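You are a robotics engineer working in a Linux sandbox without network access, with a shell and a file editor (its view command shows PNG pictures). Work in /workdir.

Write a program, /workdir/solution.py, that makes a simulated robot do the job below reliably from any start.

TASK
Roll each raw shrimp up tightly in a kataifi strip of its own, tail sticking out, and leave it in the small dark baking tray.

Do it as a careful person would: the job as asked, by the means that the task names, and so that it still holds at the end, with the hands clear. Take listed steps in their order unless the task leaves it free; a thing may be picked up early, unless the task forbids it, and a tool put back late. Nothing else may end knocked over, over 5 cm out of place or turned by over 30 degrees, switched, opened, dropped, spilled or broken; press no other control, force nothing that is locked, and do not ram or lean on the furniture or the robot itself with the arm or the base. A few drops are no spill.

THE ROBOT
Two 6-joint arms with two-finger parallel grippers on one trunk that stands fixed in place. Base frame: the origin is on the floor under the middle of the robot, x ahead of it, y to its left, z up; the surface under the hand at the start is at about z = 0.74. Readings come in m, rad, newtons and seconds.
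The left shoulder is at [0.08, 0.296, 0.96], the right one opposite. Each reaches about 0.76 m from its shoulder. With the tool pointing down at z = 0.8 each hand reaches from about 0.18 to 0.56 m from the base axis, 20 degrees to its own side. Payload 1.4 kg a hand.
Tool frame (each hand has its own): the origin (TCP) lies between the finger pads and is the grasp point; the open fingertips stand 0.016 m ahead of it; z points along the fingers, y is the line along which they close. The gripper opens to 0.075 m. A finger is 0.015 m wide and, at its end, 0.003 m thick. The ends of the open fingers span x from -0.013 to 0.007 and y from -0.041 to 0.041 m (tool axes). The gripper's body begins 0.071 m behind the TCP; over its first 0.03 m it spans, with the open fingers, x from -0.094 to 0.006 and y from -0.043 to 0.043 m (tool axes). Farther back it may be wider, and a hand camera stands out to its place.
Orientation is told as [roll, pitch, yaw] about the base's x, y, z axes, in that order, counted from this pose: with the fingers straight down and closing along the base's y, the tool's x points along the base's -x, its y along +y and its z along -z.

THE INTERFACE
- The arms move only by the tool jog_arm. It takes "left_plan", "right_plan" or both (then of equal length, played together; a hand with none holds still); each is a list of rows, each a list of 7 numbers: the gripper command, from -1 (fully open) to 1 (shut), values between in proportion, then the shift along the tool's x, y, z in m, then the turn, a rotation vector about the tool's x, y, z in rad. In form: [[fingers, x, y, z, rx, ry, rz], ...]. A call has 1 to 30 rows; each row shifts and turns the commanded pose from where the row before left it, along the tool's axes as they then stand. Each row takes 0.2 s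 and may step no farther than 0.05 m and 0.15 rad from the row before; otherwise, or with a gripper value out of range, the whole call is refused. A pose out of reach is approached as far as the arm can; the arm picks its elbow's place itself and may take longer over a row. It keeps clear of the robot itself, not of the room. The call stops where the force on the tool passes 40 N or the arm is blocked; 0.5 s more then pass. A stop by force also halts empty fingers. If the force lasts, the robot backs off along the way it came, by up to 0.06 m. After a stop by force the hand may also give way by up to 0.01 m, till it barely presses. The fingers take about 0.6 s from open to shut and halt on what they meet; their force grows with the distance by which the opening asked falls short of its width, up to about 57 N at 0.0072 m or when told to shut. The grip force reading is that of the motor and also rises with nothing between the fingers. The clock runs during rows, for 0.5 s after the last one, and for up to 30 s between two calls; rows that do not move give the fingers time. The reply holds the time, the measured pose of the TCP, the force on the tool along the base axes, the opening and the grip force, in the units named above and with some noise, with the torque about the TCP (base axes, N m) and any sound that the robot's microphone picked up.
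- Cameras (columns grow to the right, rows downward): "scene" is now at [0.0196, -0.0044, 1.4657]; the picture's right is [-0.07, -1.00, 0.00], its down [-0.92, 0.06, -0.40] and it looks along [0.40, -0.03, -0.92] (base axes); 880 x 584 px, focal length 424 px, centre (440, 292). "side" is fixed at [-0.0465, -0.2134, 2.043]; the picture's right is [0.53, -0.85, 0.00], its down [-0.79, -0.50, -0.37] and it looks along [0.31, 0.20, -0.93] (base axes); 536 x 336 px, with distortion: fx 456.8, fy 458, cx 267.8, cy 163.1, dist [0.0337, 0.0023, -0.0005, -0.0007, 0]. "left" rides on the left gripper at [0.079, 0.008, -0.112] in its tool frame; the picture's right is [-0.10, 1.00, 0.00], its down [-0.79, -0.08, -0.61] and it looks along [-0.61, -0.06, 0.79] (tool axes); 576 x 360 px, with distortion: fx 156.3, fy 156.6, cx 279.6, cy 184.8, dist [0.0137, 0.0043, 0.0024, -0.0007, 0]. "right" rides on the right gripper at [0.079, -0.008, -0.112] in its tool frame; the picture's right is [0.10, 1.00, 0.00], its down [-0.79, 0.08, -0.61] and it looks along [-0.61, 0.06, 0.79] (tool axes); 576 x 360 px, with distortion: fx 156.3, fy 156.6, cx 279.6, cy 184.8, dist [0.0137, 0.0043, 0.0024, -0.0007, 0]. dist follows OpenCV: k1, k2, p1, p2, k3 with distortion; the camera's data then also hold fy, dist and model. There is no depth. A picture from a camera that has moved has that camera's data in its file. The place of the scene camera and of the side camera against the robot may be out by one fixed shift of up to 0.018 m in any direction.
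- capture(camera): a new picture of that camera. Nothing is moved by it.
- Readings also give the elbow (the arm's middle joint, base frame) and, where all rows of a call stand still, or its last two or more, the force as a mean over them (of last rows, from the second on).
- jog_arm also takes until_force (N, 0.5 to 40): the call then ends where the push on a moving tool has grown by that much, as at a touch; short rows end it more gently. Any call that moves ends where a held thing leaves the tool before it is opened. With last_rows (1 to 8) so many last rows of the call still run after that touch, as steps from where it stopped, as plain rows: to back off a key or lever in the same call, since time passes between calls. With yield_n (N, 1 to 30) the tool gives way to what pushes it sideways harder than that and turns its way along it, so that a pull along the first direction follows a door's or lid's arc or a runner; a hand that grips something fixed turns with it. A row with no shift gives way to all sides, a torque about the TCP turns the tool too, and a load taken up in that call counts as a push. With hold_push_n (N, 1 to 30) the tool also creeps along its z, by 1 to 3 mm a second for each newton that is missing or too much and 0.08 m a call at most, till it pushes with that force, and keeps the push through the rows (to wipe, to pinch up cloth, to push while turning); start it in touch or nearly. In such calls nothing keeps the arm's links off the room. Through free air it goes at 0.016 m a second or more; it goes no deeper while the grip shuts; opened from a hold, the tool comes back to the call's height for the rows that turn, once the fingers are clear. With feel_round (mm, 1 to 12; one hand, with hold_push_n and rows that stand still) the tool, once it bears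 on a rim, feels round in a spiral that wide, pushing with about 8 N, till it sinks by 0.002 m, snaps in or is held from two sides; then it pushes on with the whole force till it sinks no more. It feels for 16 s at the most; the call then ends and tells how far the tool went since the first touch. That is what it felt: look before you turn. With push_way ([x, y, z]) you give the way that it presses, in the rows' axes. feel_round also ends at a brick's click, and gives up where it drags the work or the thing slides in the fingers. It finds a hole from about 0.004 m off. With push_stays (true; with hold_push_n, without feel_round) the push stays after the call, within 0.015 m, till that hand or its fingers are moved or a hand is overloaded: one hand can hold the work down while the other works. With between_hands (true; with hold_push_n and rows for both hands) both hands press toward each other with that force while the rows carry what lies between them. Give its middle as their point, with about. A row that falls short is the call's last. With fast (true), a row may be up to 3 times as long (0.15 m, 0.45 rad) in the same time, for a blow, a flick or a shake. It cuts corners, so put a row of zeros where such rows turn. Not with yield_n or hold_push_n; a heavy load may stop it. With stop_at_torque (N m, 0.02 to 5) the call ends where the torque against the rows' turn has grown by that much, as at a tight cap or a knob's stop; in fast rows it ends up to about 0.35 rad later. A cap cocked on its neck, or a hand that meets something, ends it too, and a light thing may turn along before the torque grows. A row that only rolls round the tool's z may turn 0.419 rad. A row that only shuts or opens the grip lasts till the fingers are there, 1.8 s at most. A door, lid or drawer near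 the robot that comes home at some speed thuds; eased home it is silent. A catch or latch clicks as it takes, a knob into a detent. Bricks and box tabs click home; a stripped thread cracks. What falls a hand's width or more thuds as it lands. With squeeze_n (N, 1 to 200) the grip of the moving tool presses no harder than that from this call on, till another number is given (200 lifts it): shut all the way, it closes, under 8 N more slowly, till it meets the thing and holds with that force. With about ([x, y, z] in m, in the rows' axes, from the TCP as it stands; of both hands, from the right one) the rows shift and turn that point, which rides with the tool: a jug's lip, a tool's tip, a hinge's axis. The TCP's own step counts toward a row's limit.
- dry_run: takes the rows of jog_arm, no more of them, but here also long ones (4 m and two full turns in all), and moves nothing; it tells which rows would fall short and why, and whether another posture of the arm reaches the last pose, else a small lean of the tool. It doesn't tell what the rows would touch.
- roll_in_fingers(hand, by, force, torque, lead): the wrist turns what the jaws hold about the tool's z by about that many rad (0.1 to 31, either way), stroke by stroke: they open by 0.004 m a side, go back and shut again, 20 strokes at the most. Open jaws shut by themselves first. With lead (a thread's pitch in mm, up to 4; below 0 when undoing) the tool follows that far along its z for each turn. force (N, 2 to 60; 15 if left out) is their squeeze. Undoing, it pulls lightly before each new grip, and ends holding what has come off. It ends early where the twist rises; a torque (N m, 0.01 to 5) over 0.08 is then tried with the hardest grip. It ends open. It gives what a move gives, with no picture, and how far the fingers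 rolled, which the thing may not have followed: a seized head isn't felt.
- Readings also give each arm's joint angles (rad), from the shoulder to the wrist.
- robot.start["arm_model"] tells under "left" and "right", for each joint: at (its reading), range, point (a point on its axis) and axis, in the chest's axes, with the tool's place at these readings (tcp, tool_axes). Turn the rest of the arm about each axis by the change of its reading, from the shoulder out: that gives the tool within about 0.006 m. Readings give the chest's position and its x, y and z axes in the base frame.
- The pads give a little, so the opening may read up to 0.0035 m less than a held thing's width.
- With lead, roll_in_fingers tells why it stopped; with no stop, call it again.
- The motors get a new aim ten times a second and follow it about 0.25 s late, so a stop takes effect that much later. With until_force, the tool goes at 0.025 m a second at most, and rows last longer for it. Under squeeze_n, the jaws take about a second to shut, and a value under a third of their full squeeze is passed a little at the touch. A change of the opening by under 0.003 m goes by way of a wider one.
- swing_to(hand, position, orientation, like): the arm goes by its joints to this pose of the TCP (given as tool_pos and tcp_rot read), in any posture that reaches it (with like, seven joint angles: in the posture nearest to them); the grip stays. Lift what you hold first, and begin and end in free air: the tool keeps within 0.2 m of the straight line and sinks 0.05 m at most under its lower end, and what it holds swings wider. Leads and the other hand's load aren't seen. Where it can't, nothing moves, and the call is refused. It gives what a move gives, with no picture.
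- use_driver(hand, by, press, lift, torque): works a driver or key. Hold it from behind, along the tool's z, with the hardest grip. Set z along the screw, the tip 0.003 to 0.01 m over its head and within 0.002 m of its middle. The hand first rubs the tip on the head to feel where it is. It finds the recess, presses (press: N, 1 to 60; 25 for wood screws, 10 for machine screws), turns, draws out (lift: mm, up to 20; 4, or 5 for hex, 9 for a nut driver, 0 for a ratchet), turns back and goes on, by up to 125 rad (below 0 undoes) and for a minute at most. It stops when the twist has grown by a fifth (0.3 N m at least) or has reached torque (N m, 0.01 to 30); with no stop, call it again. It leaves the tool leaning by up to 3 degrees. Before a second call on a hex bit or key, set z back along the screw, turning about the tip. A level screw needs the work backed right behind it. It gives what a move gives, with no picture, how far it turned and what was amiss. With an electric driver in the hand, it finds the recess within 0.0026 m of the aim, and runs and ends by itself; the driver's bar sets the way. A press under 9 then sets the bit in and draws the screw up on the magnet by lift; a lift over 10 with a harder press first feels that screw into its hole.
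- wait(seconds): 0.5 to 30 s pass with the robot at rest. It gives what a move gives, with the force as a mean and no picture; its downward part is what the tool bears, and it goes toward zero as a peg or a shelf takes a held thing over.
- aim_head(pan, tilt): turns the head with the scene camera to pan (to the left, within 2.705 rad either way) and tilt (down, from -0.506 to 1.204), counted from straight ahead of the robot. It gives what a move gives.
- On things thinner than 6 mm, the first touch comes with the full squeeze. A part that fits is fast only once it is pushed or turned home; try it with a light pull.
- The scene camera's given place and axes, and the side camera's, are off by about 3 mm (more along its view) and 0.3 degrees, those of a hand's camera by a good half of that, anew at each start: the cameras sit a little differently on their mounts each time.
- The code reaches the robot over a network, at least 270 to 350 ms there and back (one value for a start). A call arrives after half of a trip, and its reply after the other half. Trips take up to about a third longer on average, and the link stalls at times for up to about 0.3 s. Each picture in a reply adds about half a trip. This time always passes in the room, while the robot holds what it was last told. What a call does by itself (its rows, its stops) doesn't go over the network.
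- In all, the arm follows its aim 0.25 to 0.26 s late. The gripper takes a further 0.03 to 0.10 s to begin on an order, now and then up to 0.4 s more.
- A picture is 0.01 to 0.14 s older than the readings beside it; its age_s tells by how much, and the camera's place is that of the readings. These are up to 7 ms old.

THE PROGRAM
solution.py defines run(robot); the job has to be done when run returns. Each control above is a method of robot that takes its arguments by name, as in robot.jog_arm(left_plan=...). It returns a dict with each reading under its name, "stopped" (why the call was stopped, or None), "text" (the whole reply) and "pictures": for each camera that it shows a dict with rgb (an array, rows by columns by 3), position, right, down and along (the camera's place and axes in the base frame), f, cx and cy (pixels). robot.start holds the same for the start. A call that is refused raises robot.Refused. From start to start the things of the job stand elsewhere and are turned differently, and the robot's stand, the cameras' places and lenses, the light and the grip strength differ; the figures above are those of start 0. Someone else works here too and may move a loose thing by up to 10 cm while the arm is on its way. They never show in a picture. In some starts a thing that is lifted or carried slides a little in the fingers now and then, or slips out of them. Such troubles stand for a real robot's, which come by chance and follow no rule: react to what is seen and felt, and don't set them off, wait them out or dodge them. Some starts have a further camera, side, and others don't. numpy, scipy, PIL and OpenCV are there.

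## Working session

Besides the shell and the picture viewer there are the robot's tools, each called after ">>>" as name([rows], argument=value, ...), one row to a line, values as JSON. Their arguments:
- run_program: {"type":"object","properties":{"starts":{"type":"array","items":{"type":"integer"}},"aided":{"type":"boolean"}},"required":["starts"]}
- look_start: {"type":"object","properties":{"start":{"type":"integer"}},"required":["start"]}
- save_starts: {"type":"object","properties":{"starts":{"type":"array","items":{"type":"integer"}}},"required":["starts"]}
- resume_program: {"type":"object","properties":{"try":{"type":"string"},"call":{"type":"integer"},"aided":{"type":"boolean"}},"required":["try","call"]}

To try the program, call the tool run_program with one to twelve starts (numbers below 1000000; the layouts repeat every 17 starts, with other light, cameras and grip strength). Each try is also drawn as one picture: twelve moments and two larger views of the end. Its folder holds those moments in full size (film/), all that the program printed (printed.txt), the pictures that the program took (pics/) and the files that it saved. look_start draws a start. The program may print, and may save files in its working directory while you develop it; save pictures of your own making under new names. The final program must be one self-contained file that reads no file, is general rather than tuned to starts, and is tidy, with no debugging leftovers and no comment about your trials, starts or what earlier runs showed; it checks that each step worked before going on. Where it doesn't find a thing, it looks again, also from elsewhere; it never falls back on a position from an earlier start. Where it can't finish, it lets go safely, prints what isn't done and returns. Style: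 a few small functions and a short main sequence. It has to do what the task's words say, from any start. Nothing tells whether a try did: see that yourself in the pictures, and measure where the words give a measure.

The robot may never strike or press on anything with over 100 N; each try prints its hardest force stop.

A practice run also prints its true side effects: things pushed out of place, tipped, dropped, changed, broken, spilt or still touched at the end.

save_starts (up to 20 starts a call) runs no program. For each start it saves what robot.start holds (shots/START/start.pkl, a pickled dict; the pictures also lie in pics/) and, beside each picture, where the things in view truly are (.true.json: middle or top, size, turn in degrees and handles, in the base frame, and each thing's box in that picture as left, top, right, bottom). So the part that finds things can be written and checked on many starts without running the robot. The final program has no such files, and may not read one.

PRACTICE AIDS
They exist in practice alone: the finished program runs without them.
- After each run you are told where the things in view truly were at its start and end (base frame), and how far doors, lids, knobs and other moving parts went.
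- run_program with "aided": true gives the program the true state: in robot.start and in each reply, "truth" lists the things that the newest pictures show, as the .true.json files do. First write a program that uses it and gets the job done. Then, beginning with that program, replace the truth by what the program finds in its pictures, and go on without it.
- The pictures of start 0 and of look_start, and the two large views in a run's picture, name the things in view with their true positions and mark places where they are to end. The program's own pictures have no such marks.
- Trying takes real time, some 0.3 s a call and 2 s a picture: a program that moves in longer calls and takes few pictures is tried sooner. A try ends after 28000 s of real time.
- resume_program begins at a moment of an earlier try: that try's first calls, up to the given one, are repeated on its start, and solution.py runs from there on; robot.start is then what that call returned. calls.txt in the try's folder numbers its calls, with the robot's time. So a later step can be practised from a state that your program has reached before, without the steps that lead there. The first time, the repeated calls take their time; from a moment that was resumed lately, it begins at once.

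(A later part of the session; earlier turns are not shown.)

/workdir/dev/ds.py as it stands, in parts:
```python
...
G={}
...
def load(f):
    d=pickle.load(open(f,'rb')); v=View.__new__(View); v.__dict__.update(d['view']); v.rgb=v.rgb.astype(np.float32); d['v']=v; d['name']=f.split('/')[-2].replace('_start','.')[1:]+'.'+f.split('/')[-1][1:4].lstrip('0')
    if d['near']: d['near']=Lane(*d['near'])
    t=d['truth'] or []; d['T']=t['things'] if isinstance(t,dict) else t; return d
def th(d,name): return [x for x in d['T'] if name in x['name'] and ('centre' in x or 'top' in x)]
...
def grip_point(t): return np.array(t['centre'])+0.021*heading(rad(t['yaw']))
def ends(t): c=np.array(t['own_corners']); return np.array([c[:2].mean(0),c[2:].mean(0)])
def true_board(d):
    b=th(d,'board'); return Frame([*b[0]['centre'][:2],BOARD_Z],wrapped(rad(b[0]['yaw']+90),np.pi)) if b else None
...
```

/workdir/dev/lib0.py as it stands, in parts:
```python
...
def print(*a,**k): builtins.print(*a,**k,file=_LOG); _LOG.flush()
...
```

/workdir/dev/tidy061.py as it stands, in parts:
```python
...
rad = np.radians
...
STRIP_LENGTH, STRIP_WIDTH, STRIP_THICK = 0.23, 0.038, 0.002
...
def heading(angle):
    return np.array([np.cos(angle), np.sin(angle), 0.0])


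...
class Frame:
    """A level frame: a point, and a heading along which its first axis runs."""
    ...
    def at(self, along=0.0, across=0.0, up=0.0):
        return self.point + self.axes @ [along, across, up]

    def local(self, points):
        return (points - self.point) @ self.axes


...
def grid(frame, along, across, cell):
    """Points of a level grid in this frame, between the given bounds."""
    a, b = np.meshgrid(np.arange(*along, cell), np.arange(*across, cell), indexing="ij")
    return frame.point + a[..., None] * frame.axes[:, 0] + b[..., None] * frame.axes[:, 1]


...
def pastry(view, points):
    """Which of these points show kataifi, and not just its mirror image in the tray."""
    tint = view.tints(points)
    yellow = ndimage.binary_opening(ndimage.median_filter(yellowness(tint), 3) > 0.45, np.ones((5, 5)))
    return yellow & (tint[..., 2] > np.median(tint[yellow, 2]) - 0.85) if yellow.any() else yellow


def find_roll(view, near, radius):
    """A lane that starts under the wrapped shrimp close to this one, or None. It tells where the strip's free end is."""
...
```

View /workdir/v/a.png

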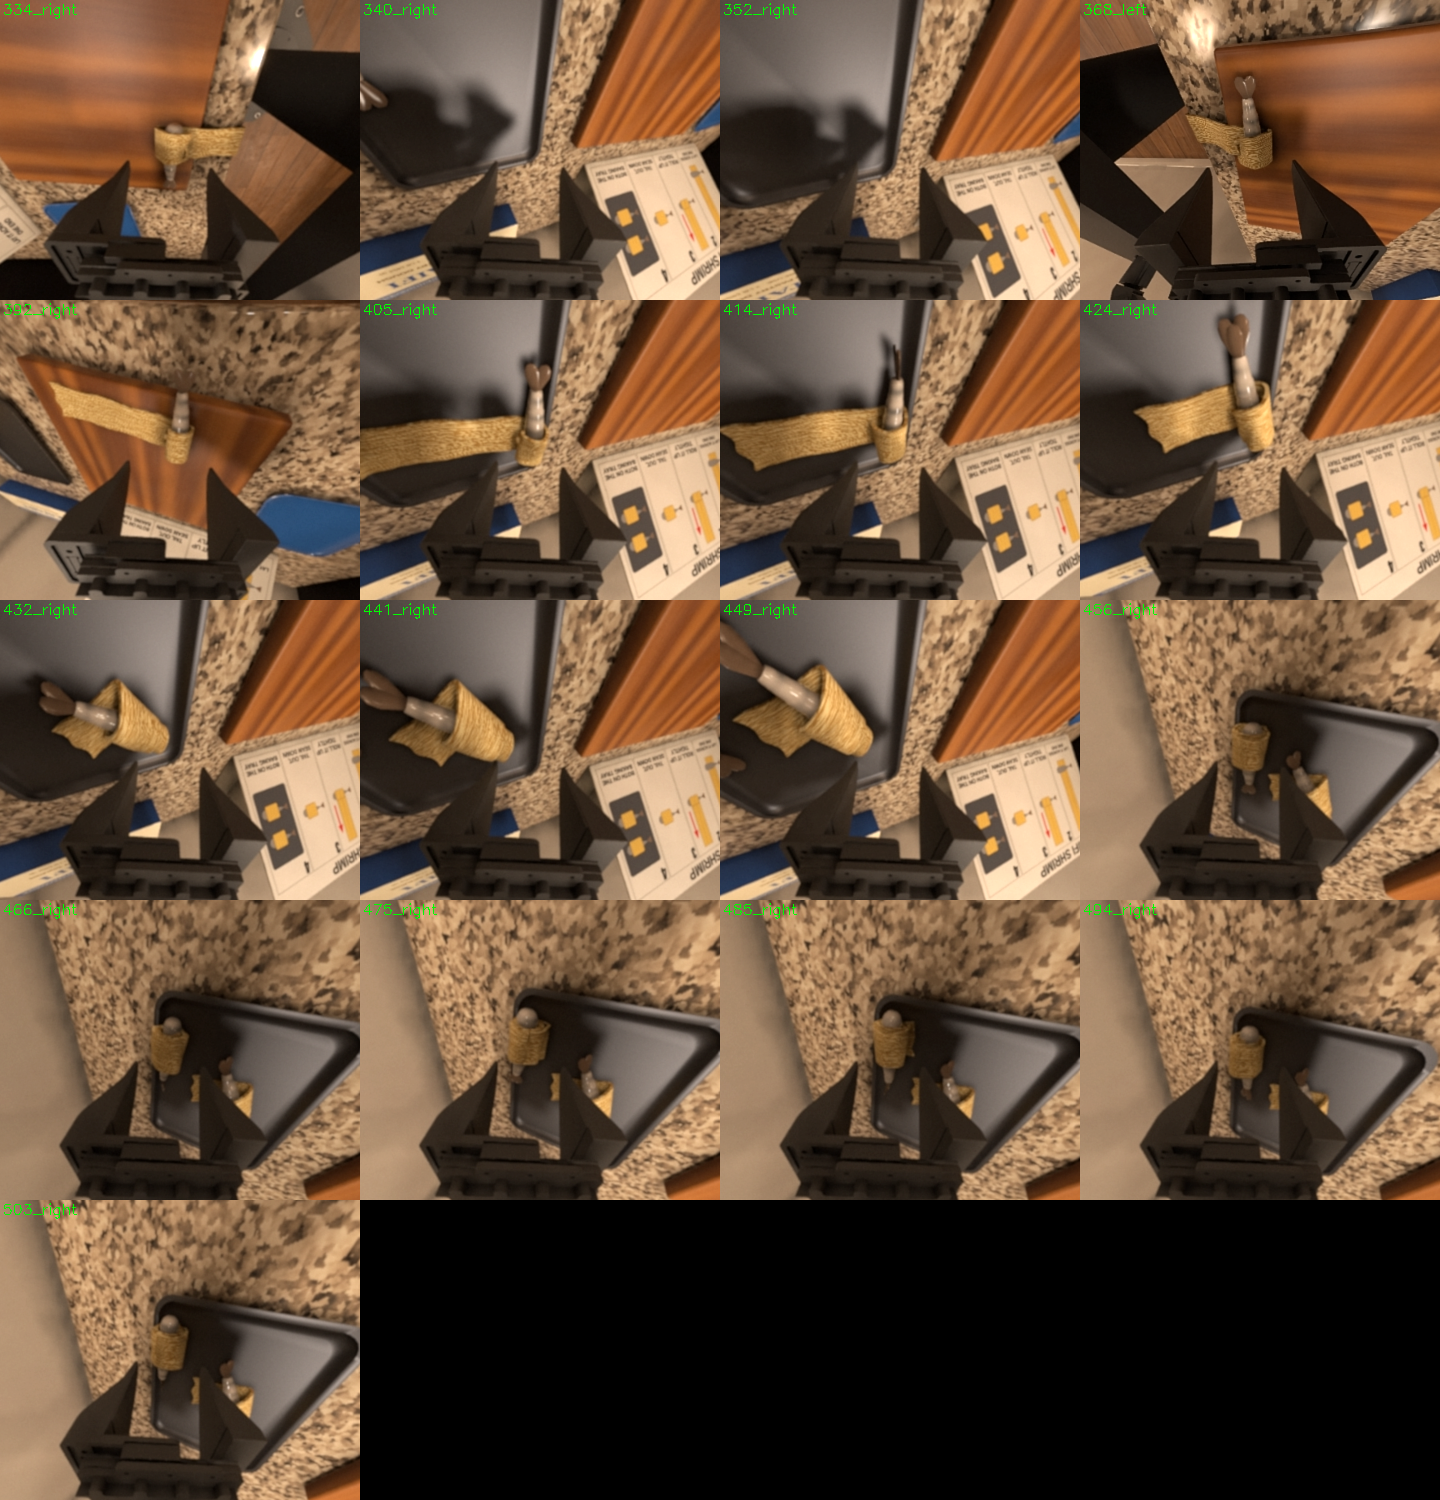

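View /workdir/v/b.png

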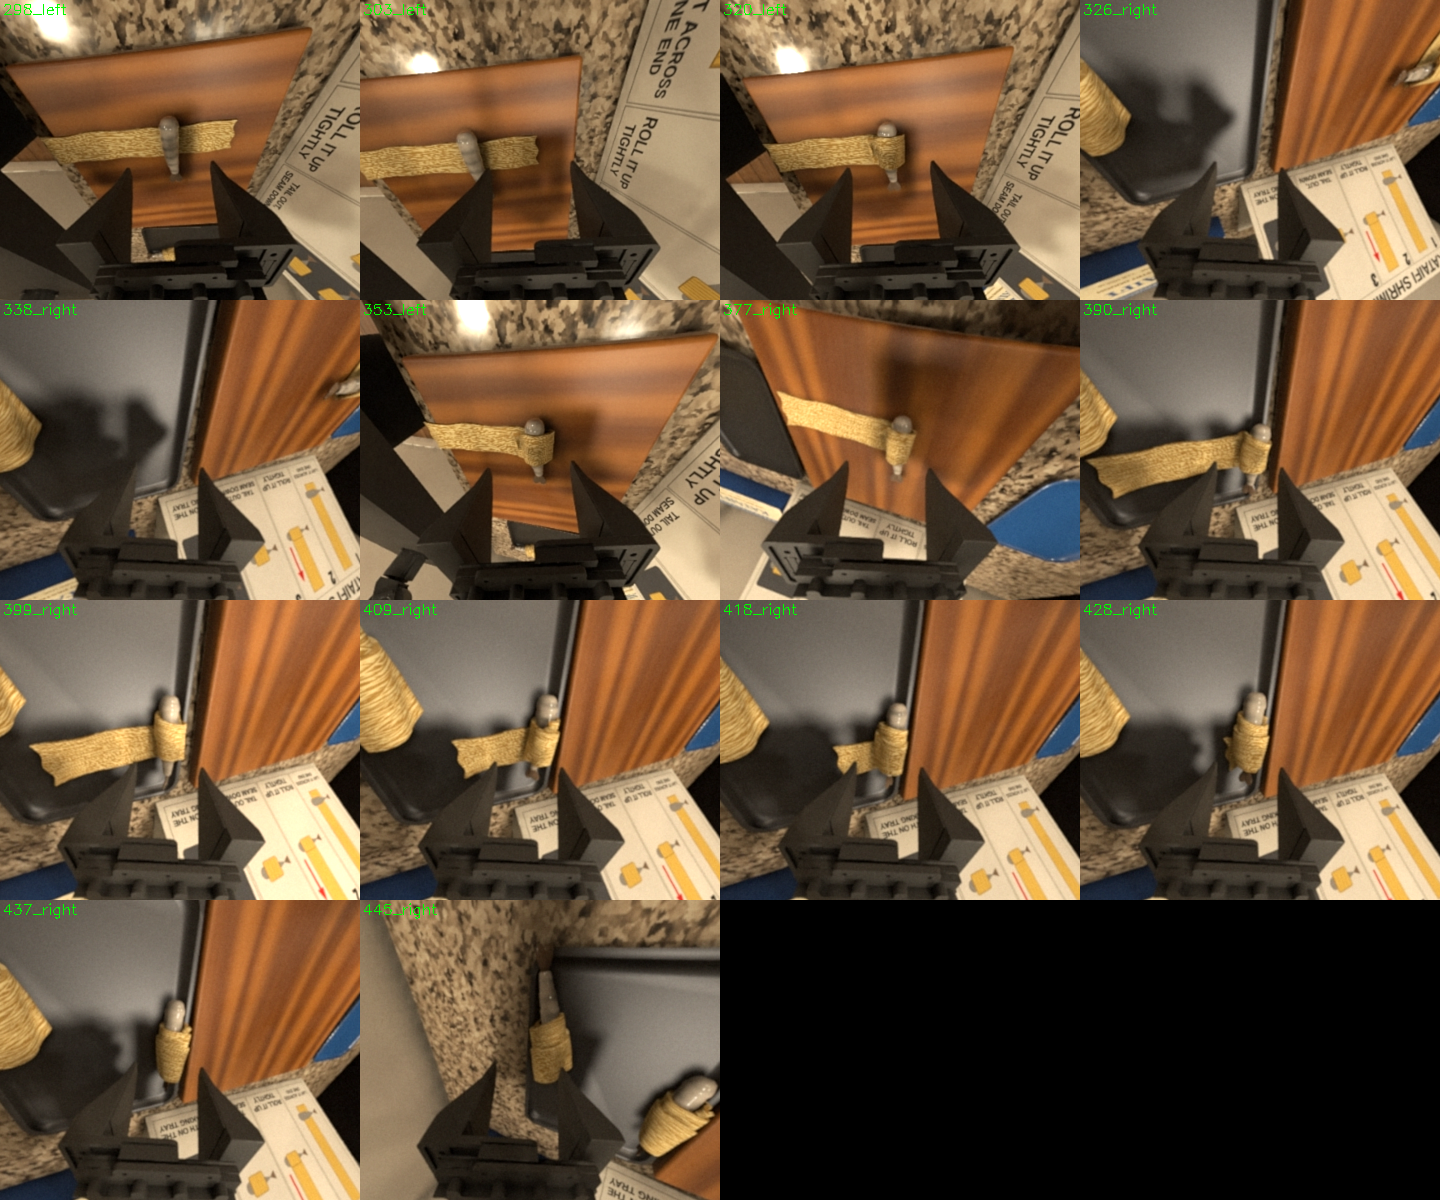

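```bash
cd /workdir/dev; cat drift2.py; cat helix.py | head -40; ls -d ../runs/05[0-8]_*/d0*_roll.pkl | cut -d/ -f3 | cut -c1-3 | uniq -c; grep -n "def tell_cycle" -A22 dbg.py; grep -n "def tell(" -A25 dbg.py; grep -n "find_roll" -B3 -A10 dbg.py | head -60
```

```text
import re,sys,glob,numpy as np
R=[]
for r in sys.argv[1].split(','):
  for run in sorted(glob.glob('/workdir/runs/'+r+'_start*')):
    c=[]; n=0; way=0
    for l in list(open(run+'/log.txt'))+['tray floor']:
        if l.startswith('way'): way=int(l.split()[1])
        if l.startswith('tray floor'):
            if len(c)>3 and c[-1][0]<30: R.append((int(r),int(run.split('start')[-1]),way,n,c[0][1],c[0][2]-c[0][1]-np.radians(c[0][3])*c[0][0],c[-1][2]-c[-1][1]))
            c=[]; n+=1
        m=re.search(r'^c w.* L(-?\d+),(-?\d+) i(-?\d+) o(-?\d+) y(-?\d+)',l)
        if m: c.append([int(m[k]) for k in (1,3,4,5)])
R=np.array(R); np.set_printoptions(precision=1,suppress=True)
for lo,hi in((-20,-4),(-4,0),(0,4),(4,8),(8,20)):
    k=(R[:,4]>=lo)&(R[:,4]<hi); print(lo,hi,k.sum(),R[k,6].mean().round(1),R[k,6].std().round(1),np.sort(R[k,6]).astype(int))
A=np.c_[np.ones(len(R)),R[:,4],R[:,5]]; w=np.linalg.lstsq(A,R[:,6],rcond=None)[0]; print(w.round(2),np.std(A@w-R[:,6]),R[:,4:].mean(0),R[:,4:].std(0))
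import re,sys,glob,numpy as np
for run in sorted(glob.glob('/workdir/runs/'+sys.argv[1]+'_start*')):
    out=[]
    for l in open(run+'/log.txt'):
        m=re.search(r'(laid|held \w+|folded|pinched|over|left).* y(-?\d+) a(\d+) r(\d+) o(-?\d+) L(-?\d+),(-?\d+)',l)
        if m and not l.startswith('c '):
            h=int(m[2])-np.degrees(np.arctan2(int(m[7]),int(m[6])))
            if m[1]=='laid' : out=[o for o in out if not o.startswith('la') or len(out)>2]
            out.append('%s%+.0f'%(m[1][:2]+(m[1][5] if m[1].startswith('held') else ''),h)+('(a%s o%s)'%(m[3],m[5]) if m[1] in('folded','left') else ''))
        m=re.search(r'^c .* i(-?\d+) o(-?\d+)',l)
        if m: out.append(m[2])
        if l.startswith('way'): out.append(l.split()[1])
    print(run[-10:].replace('_start','.'),' '.join(out))
     35 050
     12 051
    210 052
     24 053
    195 054
     27 057
    212 058
43:def tell_cycle(a,wall,roll,moved,radius):
44-    s=wall.local(roll.point)*1000; head='c w%+.0f s%.0f,%.0f l%.0f r%.1f'%(1000*moved,s[0],s[1],1000*roll.loose,1000*radius)
45-    if a.robot.fake or not a.robot.truth: return note(head)
46-    try:
47-        t=min(things(a.robot,'raw'),key=lambda t:np.linalg.norm(grip_point(t)-roll.point)); h=heading(rad(t['yaw'])); c=grip_point(t)
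48-        k=min((strip_ends(s)[::way_of(wall)] for s in things(a.robot,'strip')),key=lambda k:np.linalg.norm(k[0]-c)); d=(k[0]-c)@wall.axes; e=(k[1]-c)@wall.axes
49-        tr=things(a.robot,'tray')[0]; tray=Frame(tr.get('centre',tr.get('top')),wrapped(rad(tr['yaw']+90),np.pi))
50-        note(head,'T g%.0f z%.0f a%.0f L%.0f,%.0f i%.0f o%.0f y%.0f'%(85-1000*abs(tray.local(c)[1]),1000*(c[2]-0.744),np.degrees(np.arctan2(-d[0],-d[2]))%360,1000*e[0],1000*(k[1,2]-0.744),1000*(k[0]-c)@h,1000*(k[1]-c)@h,np.degrees(np.arcsin(h@wall.axes[:,0]))))
51-    except Exception as x: note(head,'?')
52-def pic(a,tag,at):
53-    v=a.look(); _N[0]+=1; c=v.pixels(at).round().astype(int); im=v.rgb[max(0,c[1]-45):c[1]+45,c[0]-50:c[0]+50]
54-    if a.robot.fake or not im.size: return
55-    im=cv2.resize(im,(300,270),interpolation=cv2.INTER_CUBIC).clip(0,255).astype(np.uint8)
56-    cv2.putText(im,'%s %s'%(start_no(),tag),(3,14),0,0.5,(0,255,0)); cv2.imwrite('snap%03d.png'%_N[0],im[...,::-1])
57-def end_view(a,wall):
58-    a.move(raised(a.place,0.01)); lean=a.least_lean(wall.hand(a,0.015,0.05),leans=rad([35,30,25,20,10]))
59-    if lean:
60-        a.move(wall.hand(a,0.015,0.05,lean=lean),opening=0.07,free=True); pic(a,'end',wall.at(0.015,0,0.015))
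61-    note('t%.0f'%a.robot.t)
62-_feel=Arm.feel
63-Arm.feel=lambda a,p: (a.move(p),p[2])[1] if a.robot.fake else _feel(a,p)
64-SPY=[None]
65-def _dump(tag,f):
36:def tell(a,ln,tag):
37-    if a.robot.fake or not a.robot.truth: return note(tag)
38-    tip=ln.local(a.true_place(a.joints)[:3])*1000
39-    try: c,y,t,k=roll_now(a.robot,ln)
40-    except Exception: return note(tag,'?')
41-    c=c*1000; k=k*1000; d=k[0]-c
42-    note('%s w%.0f tip%.0f,%.0f s%.0f,%.0f,%.0f y%d a%.0f r%.0f o%.0f L%.0f,%.0f,%.0f'%(tag,a.width*1000,tip[0],tip[2],*c,np.degrees(wrapped(y-np.pi/2,np.pi)),np.degrees(np.arctan2(-d[0],-d[2]))%360,np.hypot(d[0],d[2]),d[1],k[1,0]-c[0],k[1,1]-c[1],k[1,2]))
43-def tell_cycle(a,wall,roll,moved,radius):
44-    s=wall.local(roll.point)*1000; head='c w%+.0f s%.0f,%.0f l%.0f r%.1f'%(1000*moved,s[0],s[1],1000*roll.loose,1000*radius)
45-    if a.robot.fake or not a.robot.truth: return note(head)
46-    try:
47-        t=min(things(a.robot,'raw'),key=lambda t:np.linalg.norm(grip_point(t)-roll.point)); h=heading(rad(t['yaw'])); c=grip_point(t)
48-        k=min((strip_ends(s)[::way_of(wall)] for s in things(a.robot,'strip')),key=lambda k:np.linalg.norm(k[0]-c)); d=(k[0]-c)@wall.axes; e=(k[1]-c)@wall.axes
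49-        tr=things(a.robot,'tray')[0]; tray=Frame(tr.get('centre',tr.get('top')),wrapped(rad(tr['yaw']+90),np.pi))
50-        note(head,'T g%.0f z%.0f a%.0f L%.0f,%.0f i%.0f o%.0f y%.0f'%(85-1000*abs(tray.local(c)[1]),1000*(c[2]-0.744),np.degrees(np.arctan2(-d[0],-d[2]))%360,1000*e[0],1000*(k[1,2]-0.744),1000*(k[0]-c)@h,1000*(k[1]-c)@h,np.degrees(np.arcsin(h@wall.axes[:,0]))))
51-    except Exception as x: note(head,'?')
52-def pic(a,tag,at):
53-    v=a.look(); _N[0]+=1; c=v.pixels(at).round().astype(int); im=v.rgb[max(0,c[1]-45):c[1]+45,c[0]-50:c[0]+50]
54-    if a.robot.fake or not im.size: return
55-    im=cv2.resize(im,(300,270),interpolation=cv2.INTER_CUBIC).clip(0,255).astype(np.uint8)
56-    cv2.putText(im,'%s %s'%(start_no(),tag),(3,14),0,0.5,(0,255,0)); cv2.imwrite('snap%03d.png'%_N[0],im[...,::-1])
57-def end_view(a,wall):
58-    a.move(raised(a.place,0.01)); lean=a.least_lean(wall.hand(a,0.015,0.05),leans=rad([35,30,25,20,10]))
59-    if lean:
60-        a.move(wall.hand(a,0.015,0.05,lean=lean),opening=0.07,free=True); pic(a,'end',wall.at(0.015,0,0.015))
61-    note('t%.0f'%a.robot.t)
69-        if r is None: note('NONE',tag,_N[0])
70-        return r
71-    return g
72:find_shrimp=_dump('shrimp',find_shrimp); find_end=_dump('end',find_end); find_roll=_dump('roll',find_roll); find_wall=_dump('wall',find_wall); find_board=_dump('scene',find_board)
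73-def set_way(b,ln):
74-    if b.robot.fake or not b.robot.truth: return
75-    k=min((strip_ends(s) for s in things(b.robot,'strip')),key=lambda k:np.linalg.norm(k.mean(0)-ln.at(0.115))); w=1 if np.linalg.norm(k[0]-ln.point)<np.linalg.norm(k[1]-ln.point) else -1
76-    WAY[1]=w; note('lane',(ln.local(k[::w])*1000).round().tolist(),'t%.0f'%b.robot.t)
77-def tell_put(a,place,end=' | '):
78-    if a.robot.fake or not a.robot.truth: return
79-    try:
80-        tip=a.true_place(a.joints)[:3]; t=min(things(a.robot,'raw'),key=lambda t:np.linalg.norm(grip_point(t)-tip)); c=grip_point(t)
81-        k=min((strip_ends(s) for s in things(a.robot,'strip')),key=lambda k:np.linalg.norm(k.mean(0)-tip))
82-        note('z%.1f F%.0f s%.0f,%.0f,%.1f n%.0f'%(1000*(tip[2]-place[2]),a.reply[a.name+'_wrist_force'][2],*(1000*(c-tip)[:2]),1000*(c[2]-0.762),1000*np.linalg.norm(k[1]-k[0])),end=end)
```

```bash
cd /workdir/dev; cat > feed.py <<'P'
from ds import *
import pickle
G['Lane']=Lane
rows=[]
for run in sorted(glob.glob('/workdir/runs/05[248]_*')+glob.glob('/workdir/runs/060_*')):
    seq=0; last=None
    for f in sorted(glob.glob(run+'/d*_roll.pkl')):
        d=load(f); n=d['near']; v=d['v']
        if n.point[2]>0.755: seq+=1; continue
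        if not th(d,'raw') or not th(d,'strip'): continue
        t=min(th(d,'raw'),key=lambda t:np.linalg.norm(grip_point(t)-n.point)); c=grip_point(t)
        if np.linalg.norm((c-n.point)[:2])>0.04: continue
        h=heading(rad(t['yaw'])); hs=np.sign(h@n.axes[:,1])
        k=min((ends(s)[::d['way']] for s in th(d,'strip')),key=lambda k:np.linalg.norm(k[0]-c))
        r=find_roll(v,n,*d['args'])
        if r is None: continue
        radius=d['args'][0]
        points = grid(Frame(n.at(up=radius), n.yaw), (-0.06, 0.06), (-0.045, 0.045), 0.001)
        sleeve=pastry(v,points)
        cl=n.local(c)
        flat=pastry(v,grid(Frame(n.at(cl[0],0,STRIP_THICK),n.yaw),(0,0.16),(-0.07,0.07),0.001))
        rows.append(dict(name=d['name'],run=run[-12:],seq=seq,c=cl*1000,hs=hs,yaw=np.degrees(np.arcsin(h@n.axes[:,0])),L=1000*((k[1]-c)@n.axes),i=1000*(k[0]-c)@h,o=1000*(k[1]-c)@h,
            seen=n.local(r.point)*1000,sleeve=sleeve,flat=flat,cam=n.local(v.position)*1000,radius=radius*1000,wall=np.sign(np.sin(n.yaw)),f=f,tailnear=np.sign(h[0])))
pickle.dump(rows,open('feed.pkl','wb')); print(len(rows))
P
time python3 feed.py
cat > feed2.py <<'P'
import pickle,numpy as np
np.set_printoptions(precision=1,suppress=True,linewidth=200)
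R=pickle.load(open('/workdir/dev/feed.pkl','rb'))
def feed(r):
    fl=r['flat']; w=fl.sum(1); ks=[k for k in range(22,min(150,int(r['L'][0])-12)) if 28<w[k]<46]
    if len(ks)<8: return None
    cs=np.array([np.average(np.arange(140),weights=fl[k])-70 for k in ks]); ks=np.array(ks)
    near=ks<ks[0]+30
    p=np.polyfit(ks[near],cs[near],1) if near.sum()>14 else (np.nan,np.nan)
    return r['hs']*(cs[:8].mean()-r['c'][1]),r['hs']*np.degrees(np.arctan(p[0])),ks[0]
if __name__=='__main__':
  key=None
  for r in R:
    if not r['name'].startswith(('58','60')): continue
    k=(r['run'],r['seq'])
    if k!=key: print('\n'+r['name'],'w%d t%d'%(r['wall'],r['tailnear']),end=': '); key=k
    f=feed(r)
    print('[%s y%.0f g%.0f]'%('f%.0f a%.0f'%f[:2] if f else 'o%.0f'%r['o'],r['yaw'],r['hs']*(r['seen'][1]-r['c'][1])),end='')
P
python3 feed2.py
```

```text
Traceback (most recent call last):
  File "/workdir/dev/feed.py", line 14, in <module>
    k=min((ends(s)[::d['way']] for s in th(d,'strip')),key=lambda k:np.linalg.norm(k[0]-c))
  File "/workdir/dev/feed.py", line 14, in <genexpr>
    k=min((ends(s)[::d['way']] for s in th(d,'strip')),key=lambda k:np.linalg.norm(k[0]-c))
           ~~~~~~~^^^^^^^^^^^^
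TypeError: slice indices must be integers or None or have an __index__ method

real	0m0.966s
user	0m0.710s
sys	0m0.195s
Traceback (most recent call last):
  File "/workdir/dev/feed2.py", line 3, in <module>
    R=pickle.load(open('/workdir/dev/feed.pkl','rb'))
                  ~~~~^^^^^^^^^^^^^^^^^^^^^^^^^^^^^^
FileNotFoundError: [Errno 2] No such file or directory: '/workdir/dev/feed.pkl'
```

```bash
cd /workdir/dev; sed -n 20,35p dbg.py; sed -n 64,70p dbg.py; sed -i "s/\[::d\['way'\]\]/[::(d['way'][1] if isinstance(d['way'],(dict,list)) else int(d['way']))]/; s/d=load(f); n=/d=loadw(f); n=/" feed.py; time python3 feed.py && python3 feed2.py
```

```text
def run(robot):
    try: SPY[0]=Spy(robot); main(SPY[0])
    except Exception:
        import traceback; note(traceback.format_exc()); builtins.print('EXC')
def keep(robot,tag,view,near=None,got=None,**more):
    if robot.fake: return
    _N[0]+=1; d=dict(view.__dict__); d['rgb']=view.rgb.astype(np.uint8)
    pickle.dump(dict(view=d,truth=robot.truth,near=near and (near.point,near.yaw),got=got,t=robot.t,**more),open('d%03d_%s.pkl'%(_N[0],tag),'wb'))
def grip_point(t): return np.array(t['centre'])+0.021*heading(rad(t['yaw']))
def strip_ends(t): c=np.array(t['own_corners']); return np.array([c[:2].mean(0),c[2:].mean(0)])
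WAY={1:1,-1:1}
def way_of(ln): return WAY[1]
def roll_now(robot,ln):
    t=min(things(robot,'raw'),key=lambda t:np.linalg.norm(grip_point(t)-ln.at(0.03))); c=grip_point(t)
    k=min((strip_ends(s)[::way_of(ln)] for s in things(robot,'strip')),key=lambda k:np.linalg.norm(k[0]-c))
    return ln.local(c),wrapped(rad(t['yaw'])-ln.yaw),t['tilt'],ln.local(k)
SPY=[None]
def _dump(tag,f):
    def g(view,*a,**k):
        r=f(view,*a,**k); near=a[0] if a else None
        keep(SPY[0],tag,view,near,None,way=dict(WAY),args=[x for x in a[1:]],arm='',found=(r.point,r.yaw) if isinstance(r,Frame) else None)
        if r is None: note('NONE',tag,_N[0])
        return r
536

58.153.18 w1 t-1: [f5 a-3 y1 g-5][f5 a-1 y5 g3][f7 a1 y10 g-6][o11 y9 g-0][o10 y8 g-6][o11 y-0 g0]
58.153.45 w-1 t1: [f-5 a-3 y1 g10][f-4 a3 y4 g1][f-4 a3 y8 g3][o4 y7 g5][o3 y3 g4][o12 y-3 g5]
58.154.22 w1 t-1: [f6 a-7 y-1 g2][f-4 a-12 y1 g4][f-3 anan y4 g-4][o-3 y6 g-8][o-1 y3 g-5]
58.154.50 w-1 t-1: [f-4 a-1 y2 g-17][f-6 a-4 y1 g-10][f-5 a-3 y-0 g-14][f-1 a2 y1 g-11][o6 y5 g-14][o6 y1 g-9][o7 y2 g-6][o-2 y-7 g4]
58.156.17 w1 t1: [f2 a1 y1 g14][f7 a2 y7 g3][f11 a-9 y10 g8][o11 y1 g18]
58.156.66 w-1 t1: [f8 a-2 y2 g17][f8 a-11 y4 g10][f9 a-4 y5 g15][f8 a-0 y0 g15][f8 a2 y4 g15][f8 anan y6 g14][o1 y1 g16][o12 y-1 g17]
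58.158.24 w1 t-1: [f-0 a-4 y7 g-12][f0 a-4 y9 g-3][f2 a-5 y6 g-8][f12 anan y2 g-5][o16 y4 g1]
58.158.54 w-1 t1: [f6 a-3 y3 g11][f11 a2 y-7 g15][f7 a12 y-7 g17][o11 y1 g17][o1 y10 g8][o16 y3 g-0]
58.159.22 w1 t-1: [f-4 a7 y-3 g-9][f-2 a3 y-6 g-8][f-4 a-7 y4 g-7][f-7 a4 y5 g-17][o-4 y3 g-10][o-3 y3 g-15][o-3 y-4 g-13]
58.159.61 w-1 t1: [f-2 a-3 y-0 g14][f1 a-4 y-1 g5][f-2 a-1 y4 g8][f1 a9 y4 g6][o-2 y-0 g10][o-3 y-4 g-12]
58.161.20 w1 t1: [f7 a-10 y0 g18][f9 a2 y25 g5][f21 anan y3 g14][o30 y15 g11][o28 y6 g24]
58.161.79 w1 t1: [o27 y8 g24]
58.162.25 w1 t1: [f5 a-4 y-3 g20][f8 a3 y2 g8][f4 a5 y2 g10][o1 y6 g11][o-1 y7 g9]
58.162.53 w-1 t1: [f10 a-2 y-3 g20][f8 a-1 y-0 g15][f5 a-5 y4 g17][o-9 y5 g9][o-10 y-3 g9][o-1 y7 g8]
58.163.17 w1 t-1: [f-10 a-0 y5 g-21][f-12 a-4 y-1 g-11][f-16 a-4 y7 g-18][f-18 anan y11 g-22][o-7 y-1 g-18]
58.163.42 w-1 t-1: [f-8 a0 y-4 g-12][f-11 a-3 y5 g-15][f-12 a-4 y2 g-13][f-10 a-7 y2 g-16][f-11 anan y2 g-19][o0 y10 g-19][o-7 y-1 g-16]
58.164.20 w1 t-1: [f-1 a4 y1 g-9][f-1 a-8 y7 g-1][f-2 a8 y7 g-8][f1 a-2 y7 g-9][o7 y2 g-1]
58.164.54 w-1 t1: [f1 a-4 y1 g16][f1 a-2 y-9 g10][f-1 a4 y1 g18][o-0 y3 g7][o-4 y3 g12][o7 y2 g-2]
58.166.18 w1 t-1: [f17 a-0 y1 g8][f15 a-4 y5 g11][f16 a-0 y7 g7][f18 a-3 y7 g9][o12 y1 g14]
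58.166.43 w-1 t1: [f-13 a-3 y1 g-5][f-13 a-7 y13 g-11][f-14 a-8 y-5 g-2][f-16 a-0 y2 g-8][f-16 a1 y-1 g-7][o-2 y1 g-1][o11 y5 g14]
58.167.32 w1 t-1: [f10 a-4 y-2 g0][f9 a-8 y9 g9][f11 a8 y4 g1][f15 anan y4 g4][o12 y9 g-2][o13 y2 g10]
58.167.106 w-1 t-1: [f8 anan y6 g-10][o-2 y-5 g-4][o-6 y-7 g-6][o13 y2 g10]
58.169.17 w1 t1: [f-6 a-6 y-0 g3][f1 a4 y4 g-2][f8 a-4 y13 g2][o16 y9 g5][o20 y4 g19]
58.169.45 w-1 t1: [f-1 a-10 y-4 g11][f-1 a-3 y-3 g11][f-6 a-2 y0 g5][f-8 a-6 y2 g8][f-7 anan y1 g3][o-12 y-3 g1][o20 y4 g16]
60.216.21 w1 t1: [f-19 a-3 y0 g-7][f-16 a-0 y-1 g-5][f-16 a3 y-3 g-8][f-17 a-1 y0 g-9][f-18 a-5 y2 g-9][o-10 y4 g-10][o-10 y3 g-8]
60.216.54 w-1 t-1: [f1 a-7 y3 g-5][f1 a-7 y9 g-10][f6 a-7 y1 g-9][o1 y2 g-4][o7 y1 g5][o-10 y3 g-10]
60.221.18 w1 t1: [f-4 a-3 y3 g8][f-3 a-1 y-4 g4][f-1 a1 y-1 g8][f1 a0 y5 g5][o8 y2 g6][o9 y5 g14]
60.221.46 w-1 t1: [f3 a-2 y4 g14][f3 a-5 y10 g12][f4 a-4 y6 g13][o-0 y2 g10][o-1 y0 g12][o9 y6 g10]
60.222.21 w1 t1: [f-12 a1 y8 g-8][f-7 a-0 y7 g-4][f-5 a8 y4 g-4][f-2 a3 y6 g3][o8 y12 g-4][o14 y11 g7][o12 y20 g-6]
60.222.54 w-1 t-1: [f3 a-4 y3 g-8][f-0 a-3 y4 g-10][f5 a-9 y6 g-7][o6 y10 g-9][o10 y7 g-5][o12 y20 g-11]
60.223.23 w1 t1: [f2 a1 y2 g14][f6 a3 y6 g7][f13 a-6 y-1 g14][f16 anan y2 g19][o15 y8 g16][o14 y4 g25]
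60.223.58 w-1 t1: [f6 a-0 y2 g22][f8 a7 y-9 g20][f14 a3 y17 g14][o21 y8 g29][o15 y-1 g27][o16 y-10 g42][o13 y4 g23]
60.224.18 w1 t-1: [f-0 a-5 y-1 g-5][f-2 a-3 y4 g-10][f-3 a-6 y9 g-7][f-3 a-2 y1 g-7][o-7 y5 g-4][o-7 y5 g-12]
60.224.47 w-1 t-1: [f-3 a-6 y-1 g-12][f-10 a-7 y5 g-11][f-6 a-8 y3 g-15][f-9 a-2 y7 g-15][o1 y3 g-11][o-7 y5 g-10]
60.225.18 w1 t1: [f8 a-9 y7 g14][f13 a-0 y2 g13][f20 a-12 y6 g16][f23 anan y10 g17][o24 y9 g19]
60.225.44 w-1 t1: [f9 a-4 y6 g15][f8 a-2 y3 g17][f13 a-3 y12 g8][f12 a10 y4 g21][o12 y3 g18][o14 y14 g15][o24 y10 g19]
60.226.21 w1 t1: [f8 a-13 y4 g15][f9 a1 y7 g13][f16 a3 y5 g13][f21 a-12 y2 g21][o13 y4 g20][o17 y10 g22][o15 y6 g19]
60.226.56 w-1 t1: [f9 a-6 y-3 g23][f3 a-6 y1 g12][f4 a-1 y3 g17][f2 anan y3 g9][o-10 y-0 g9][o15 y6 g19]
60.227.21 w1 t-1: [f-16 a3 y-5 g-21][f-20 a3 y-2 g-13][f-22 a1 y5 g-27][f-18 anan y1 g-26][o-5 y-2 g-19]
60.227.50 w-1 t-1: [f-13 a-6 y1 g-13][f-13 a-7 y2 g-18][f-13 a-7 y5 g-20][o-0 y2 g-9][o0 y3 g-29][o2 y3 g-15][o-5 y-2 g-18]
60.230.21 w1 t1: [f-9 a-5 y6 g0][f-4 a1 y7 g-8][f-2 a-3 y9 g-2][o17 y6 g6][o18 y12 g-6][o19 y5 g11]
60.230.52 w-1 t-1: [f8 a2 y-4 g-0][f7 a-5 y4 g3][f9 a-3 y4 g-0][f10 a-10 y6 g1][o12 y8 g6][o19 y5 g10]
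60.231.18 w1 t1: [f5 a-1 y-1 g13][f15 a5 y10 g9][f24 anan y6 g15][o30 y8 g11][o31 y19 g11][o27 y12 g10]
60.231.46 w-1 t-1: [f-7 a-1 y-1 g-14][f-9 a-6 y4 g-11][f-9 a-7 y5 g-14][f-10 anan y4 g-16][o-5 y8 g-11][o27 y13 g8]
60.235.18 w1 t1: [f-1 a-9 y3 g10][f6 a1 y8 g-0][f11 a-11 y3 g9][o18 y7 g12][o15 y13 g6]
60.235.44 w-1 t-1: [f1 a-1 y2 g-15][f-2 a-4 y4 g-5][f-1 a-9 y7 g-8][o5 y4 g-7][o7 y2 g-3][o15 y13 g5]
60.245.22 w1 t-1: [f-9 a4 y-6 g-13][f-10 a-14 y0 g-8][f-14 a10 y2 g-13][f-11 a7 y4 g-14][o-1 y6 g-16][o-0 y4 g-15]
60.245.53 w-1 t1: [f-8 a-9 y-7 g16][f-14 a-3 y-5 g12][f-20 a5 y-6 g24][f-26 a6 y9 g-2][f-27 a9 y2 g1][o-35 y-7 g-12][o-35 y-10 g-7][o-0 y4 g-16]
real	0m9.979s
user	0m8.638s
sys	0m0.597s
```

```bash
cd /workdir/dev; sed -n 1,19p dbg.py; python3 - <<'P'
from ds import *
for run in sorted(glob.glob('/workdir/runs/058_*')+glob.glob('/workdir/runs/060_*')):
    o=[]
    for f in sorted(glob.glob(run+'/d*_scene.pkl'))[:2]:
        d=load(f); b=true_board(d)
        if b and d['found']: o.append((d['found'][0]-b.point)[:2]*1000)
    print(run[-12:],o)
P
```

```text
import pickle, builtins, os, re
np.set_printoptions(precision=4, suppress=True, linewidth=200)
_LOG=open('log.txt','w'); _N=[0]
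def note(*a,**k): builtins.print(*a,file=_LOG,**k); _LOG.flush()
def start_no():
    m=re.search(r'start(\d+)',os.getcwd()); return int(m.group(1)) if m else None
VAR={}
def V(name,default): return VAR.get(name,default)
class Spy:
    def __init__(s,r): s.r=r; s.start=r.start; s.Refused=r.Refused; s.truth=r.start.get('truth'); s.t=0; s.fake=getattr(r,'is_fake',None) is True if type(r).__name__=='Fake' else False
    def __getattr__(s,n):
        def f(**k):
            rep=getattr(s.r,n)(**k)
            if rep.get('truth') is not None: s.truth=rep['truth']
            s.t=rep.get('time_s',s.t); return rep
        return f
def things(robot,name):
    t=robot.truth or []; t=t['things'] if isinstance(t,dict) else t
    return [x for x in t if name in x['name'] and ('centre' in x or 'top' in x)]
058_start153 [array([-4.1, 14. ]), array([-3.8, 13.9])]
058_start154 [array([ 5.5, -7.4])]
058_start156 [array([ 7.3, -3.2]), array([ 7.3, -3.1])]
058_start158 [array([ 4.1, -8.4]), array([ 4.2, -8.4])]
058_start159 [array([ 3.5, -4.7]), array([ 3.6, -4.7])]
058_start161 [array([9.1, 7.6]), array([9.3, 7.6])]
058_start162 [array([13.9, -0.8]), array([14. , -0.9])]
058_start163 [array([ 8.6, -0.8]), array([ 8.7, -0.7])]
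058_start164 [array([ 2.9, -4.7]), array([ 2.8, -4.7])]
058_start166 [array([-11.5,  -1.8]), array([-11.5,  -1.8])]
058_start167 [array([-3.2,  5.7]), array([-3.3,  5.7])]
058_start169 [array([4.2, 9.1]), array([4.3, 9.1])]
060_start216 [array([-9. ,  2.5]), array([-9. ,  2.5])]
060_start221 [array([ 5.1, -8.3]), array([ 5. , -8.4])]
060_start222 [array([-2.4, -2.1])]
060_start223 [array([ 3.3, 10.5])]
060_start224 [array([2.9, 9.4]), array([2.9, 9.3])]
060_start225 [array([ 5.8, 10.1]), array([ 4.8, 10.1])]
060_start226 [array([9.3, 4.3]), array([9.2, 4.3])]
060_start227 [array([15.9,  5.9]), array([16. ,  5.8])]
060_start230 [array([-4.1, -7.4]), array([-4.1, -7.4])]
060_start231 [array([-0.9,  1.3]), array([-0.9,  1.3])]
060_start235 [array([-2.5, -0.2]), array([-2.4, -0.2])]
060_start245 [array([ 6.2, -8.2])]
```

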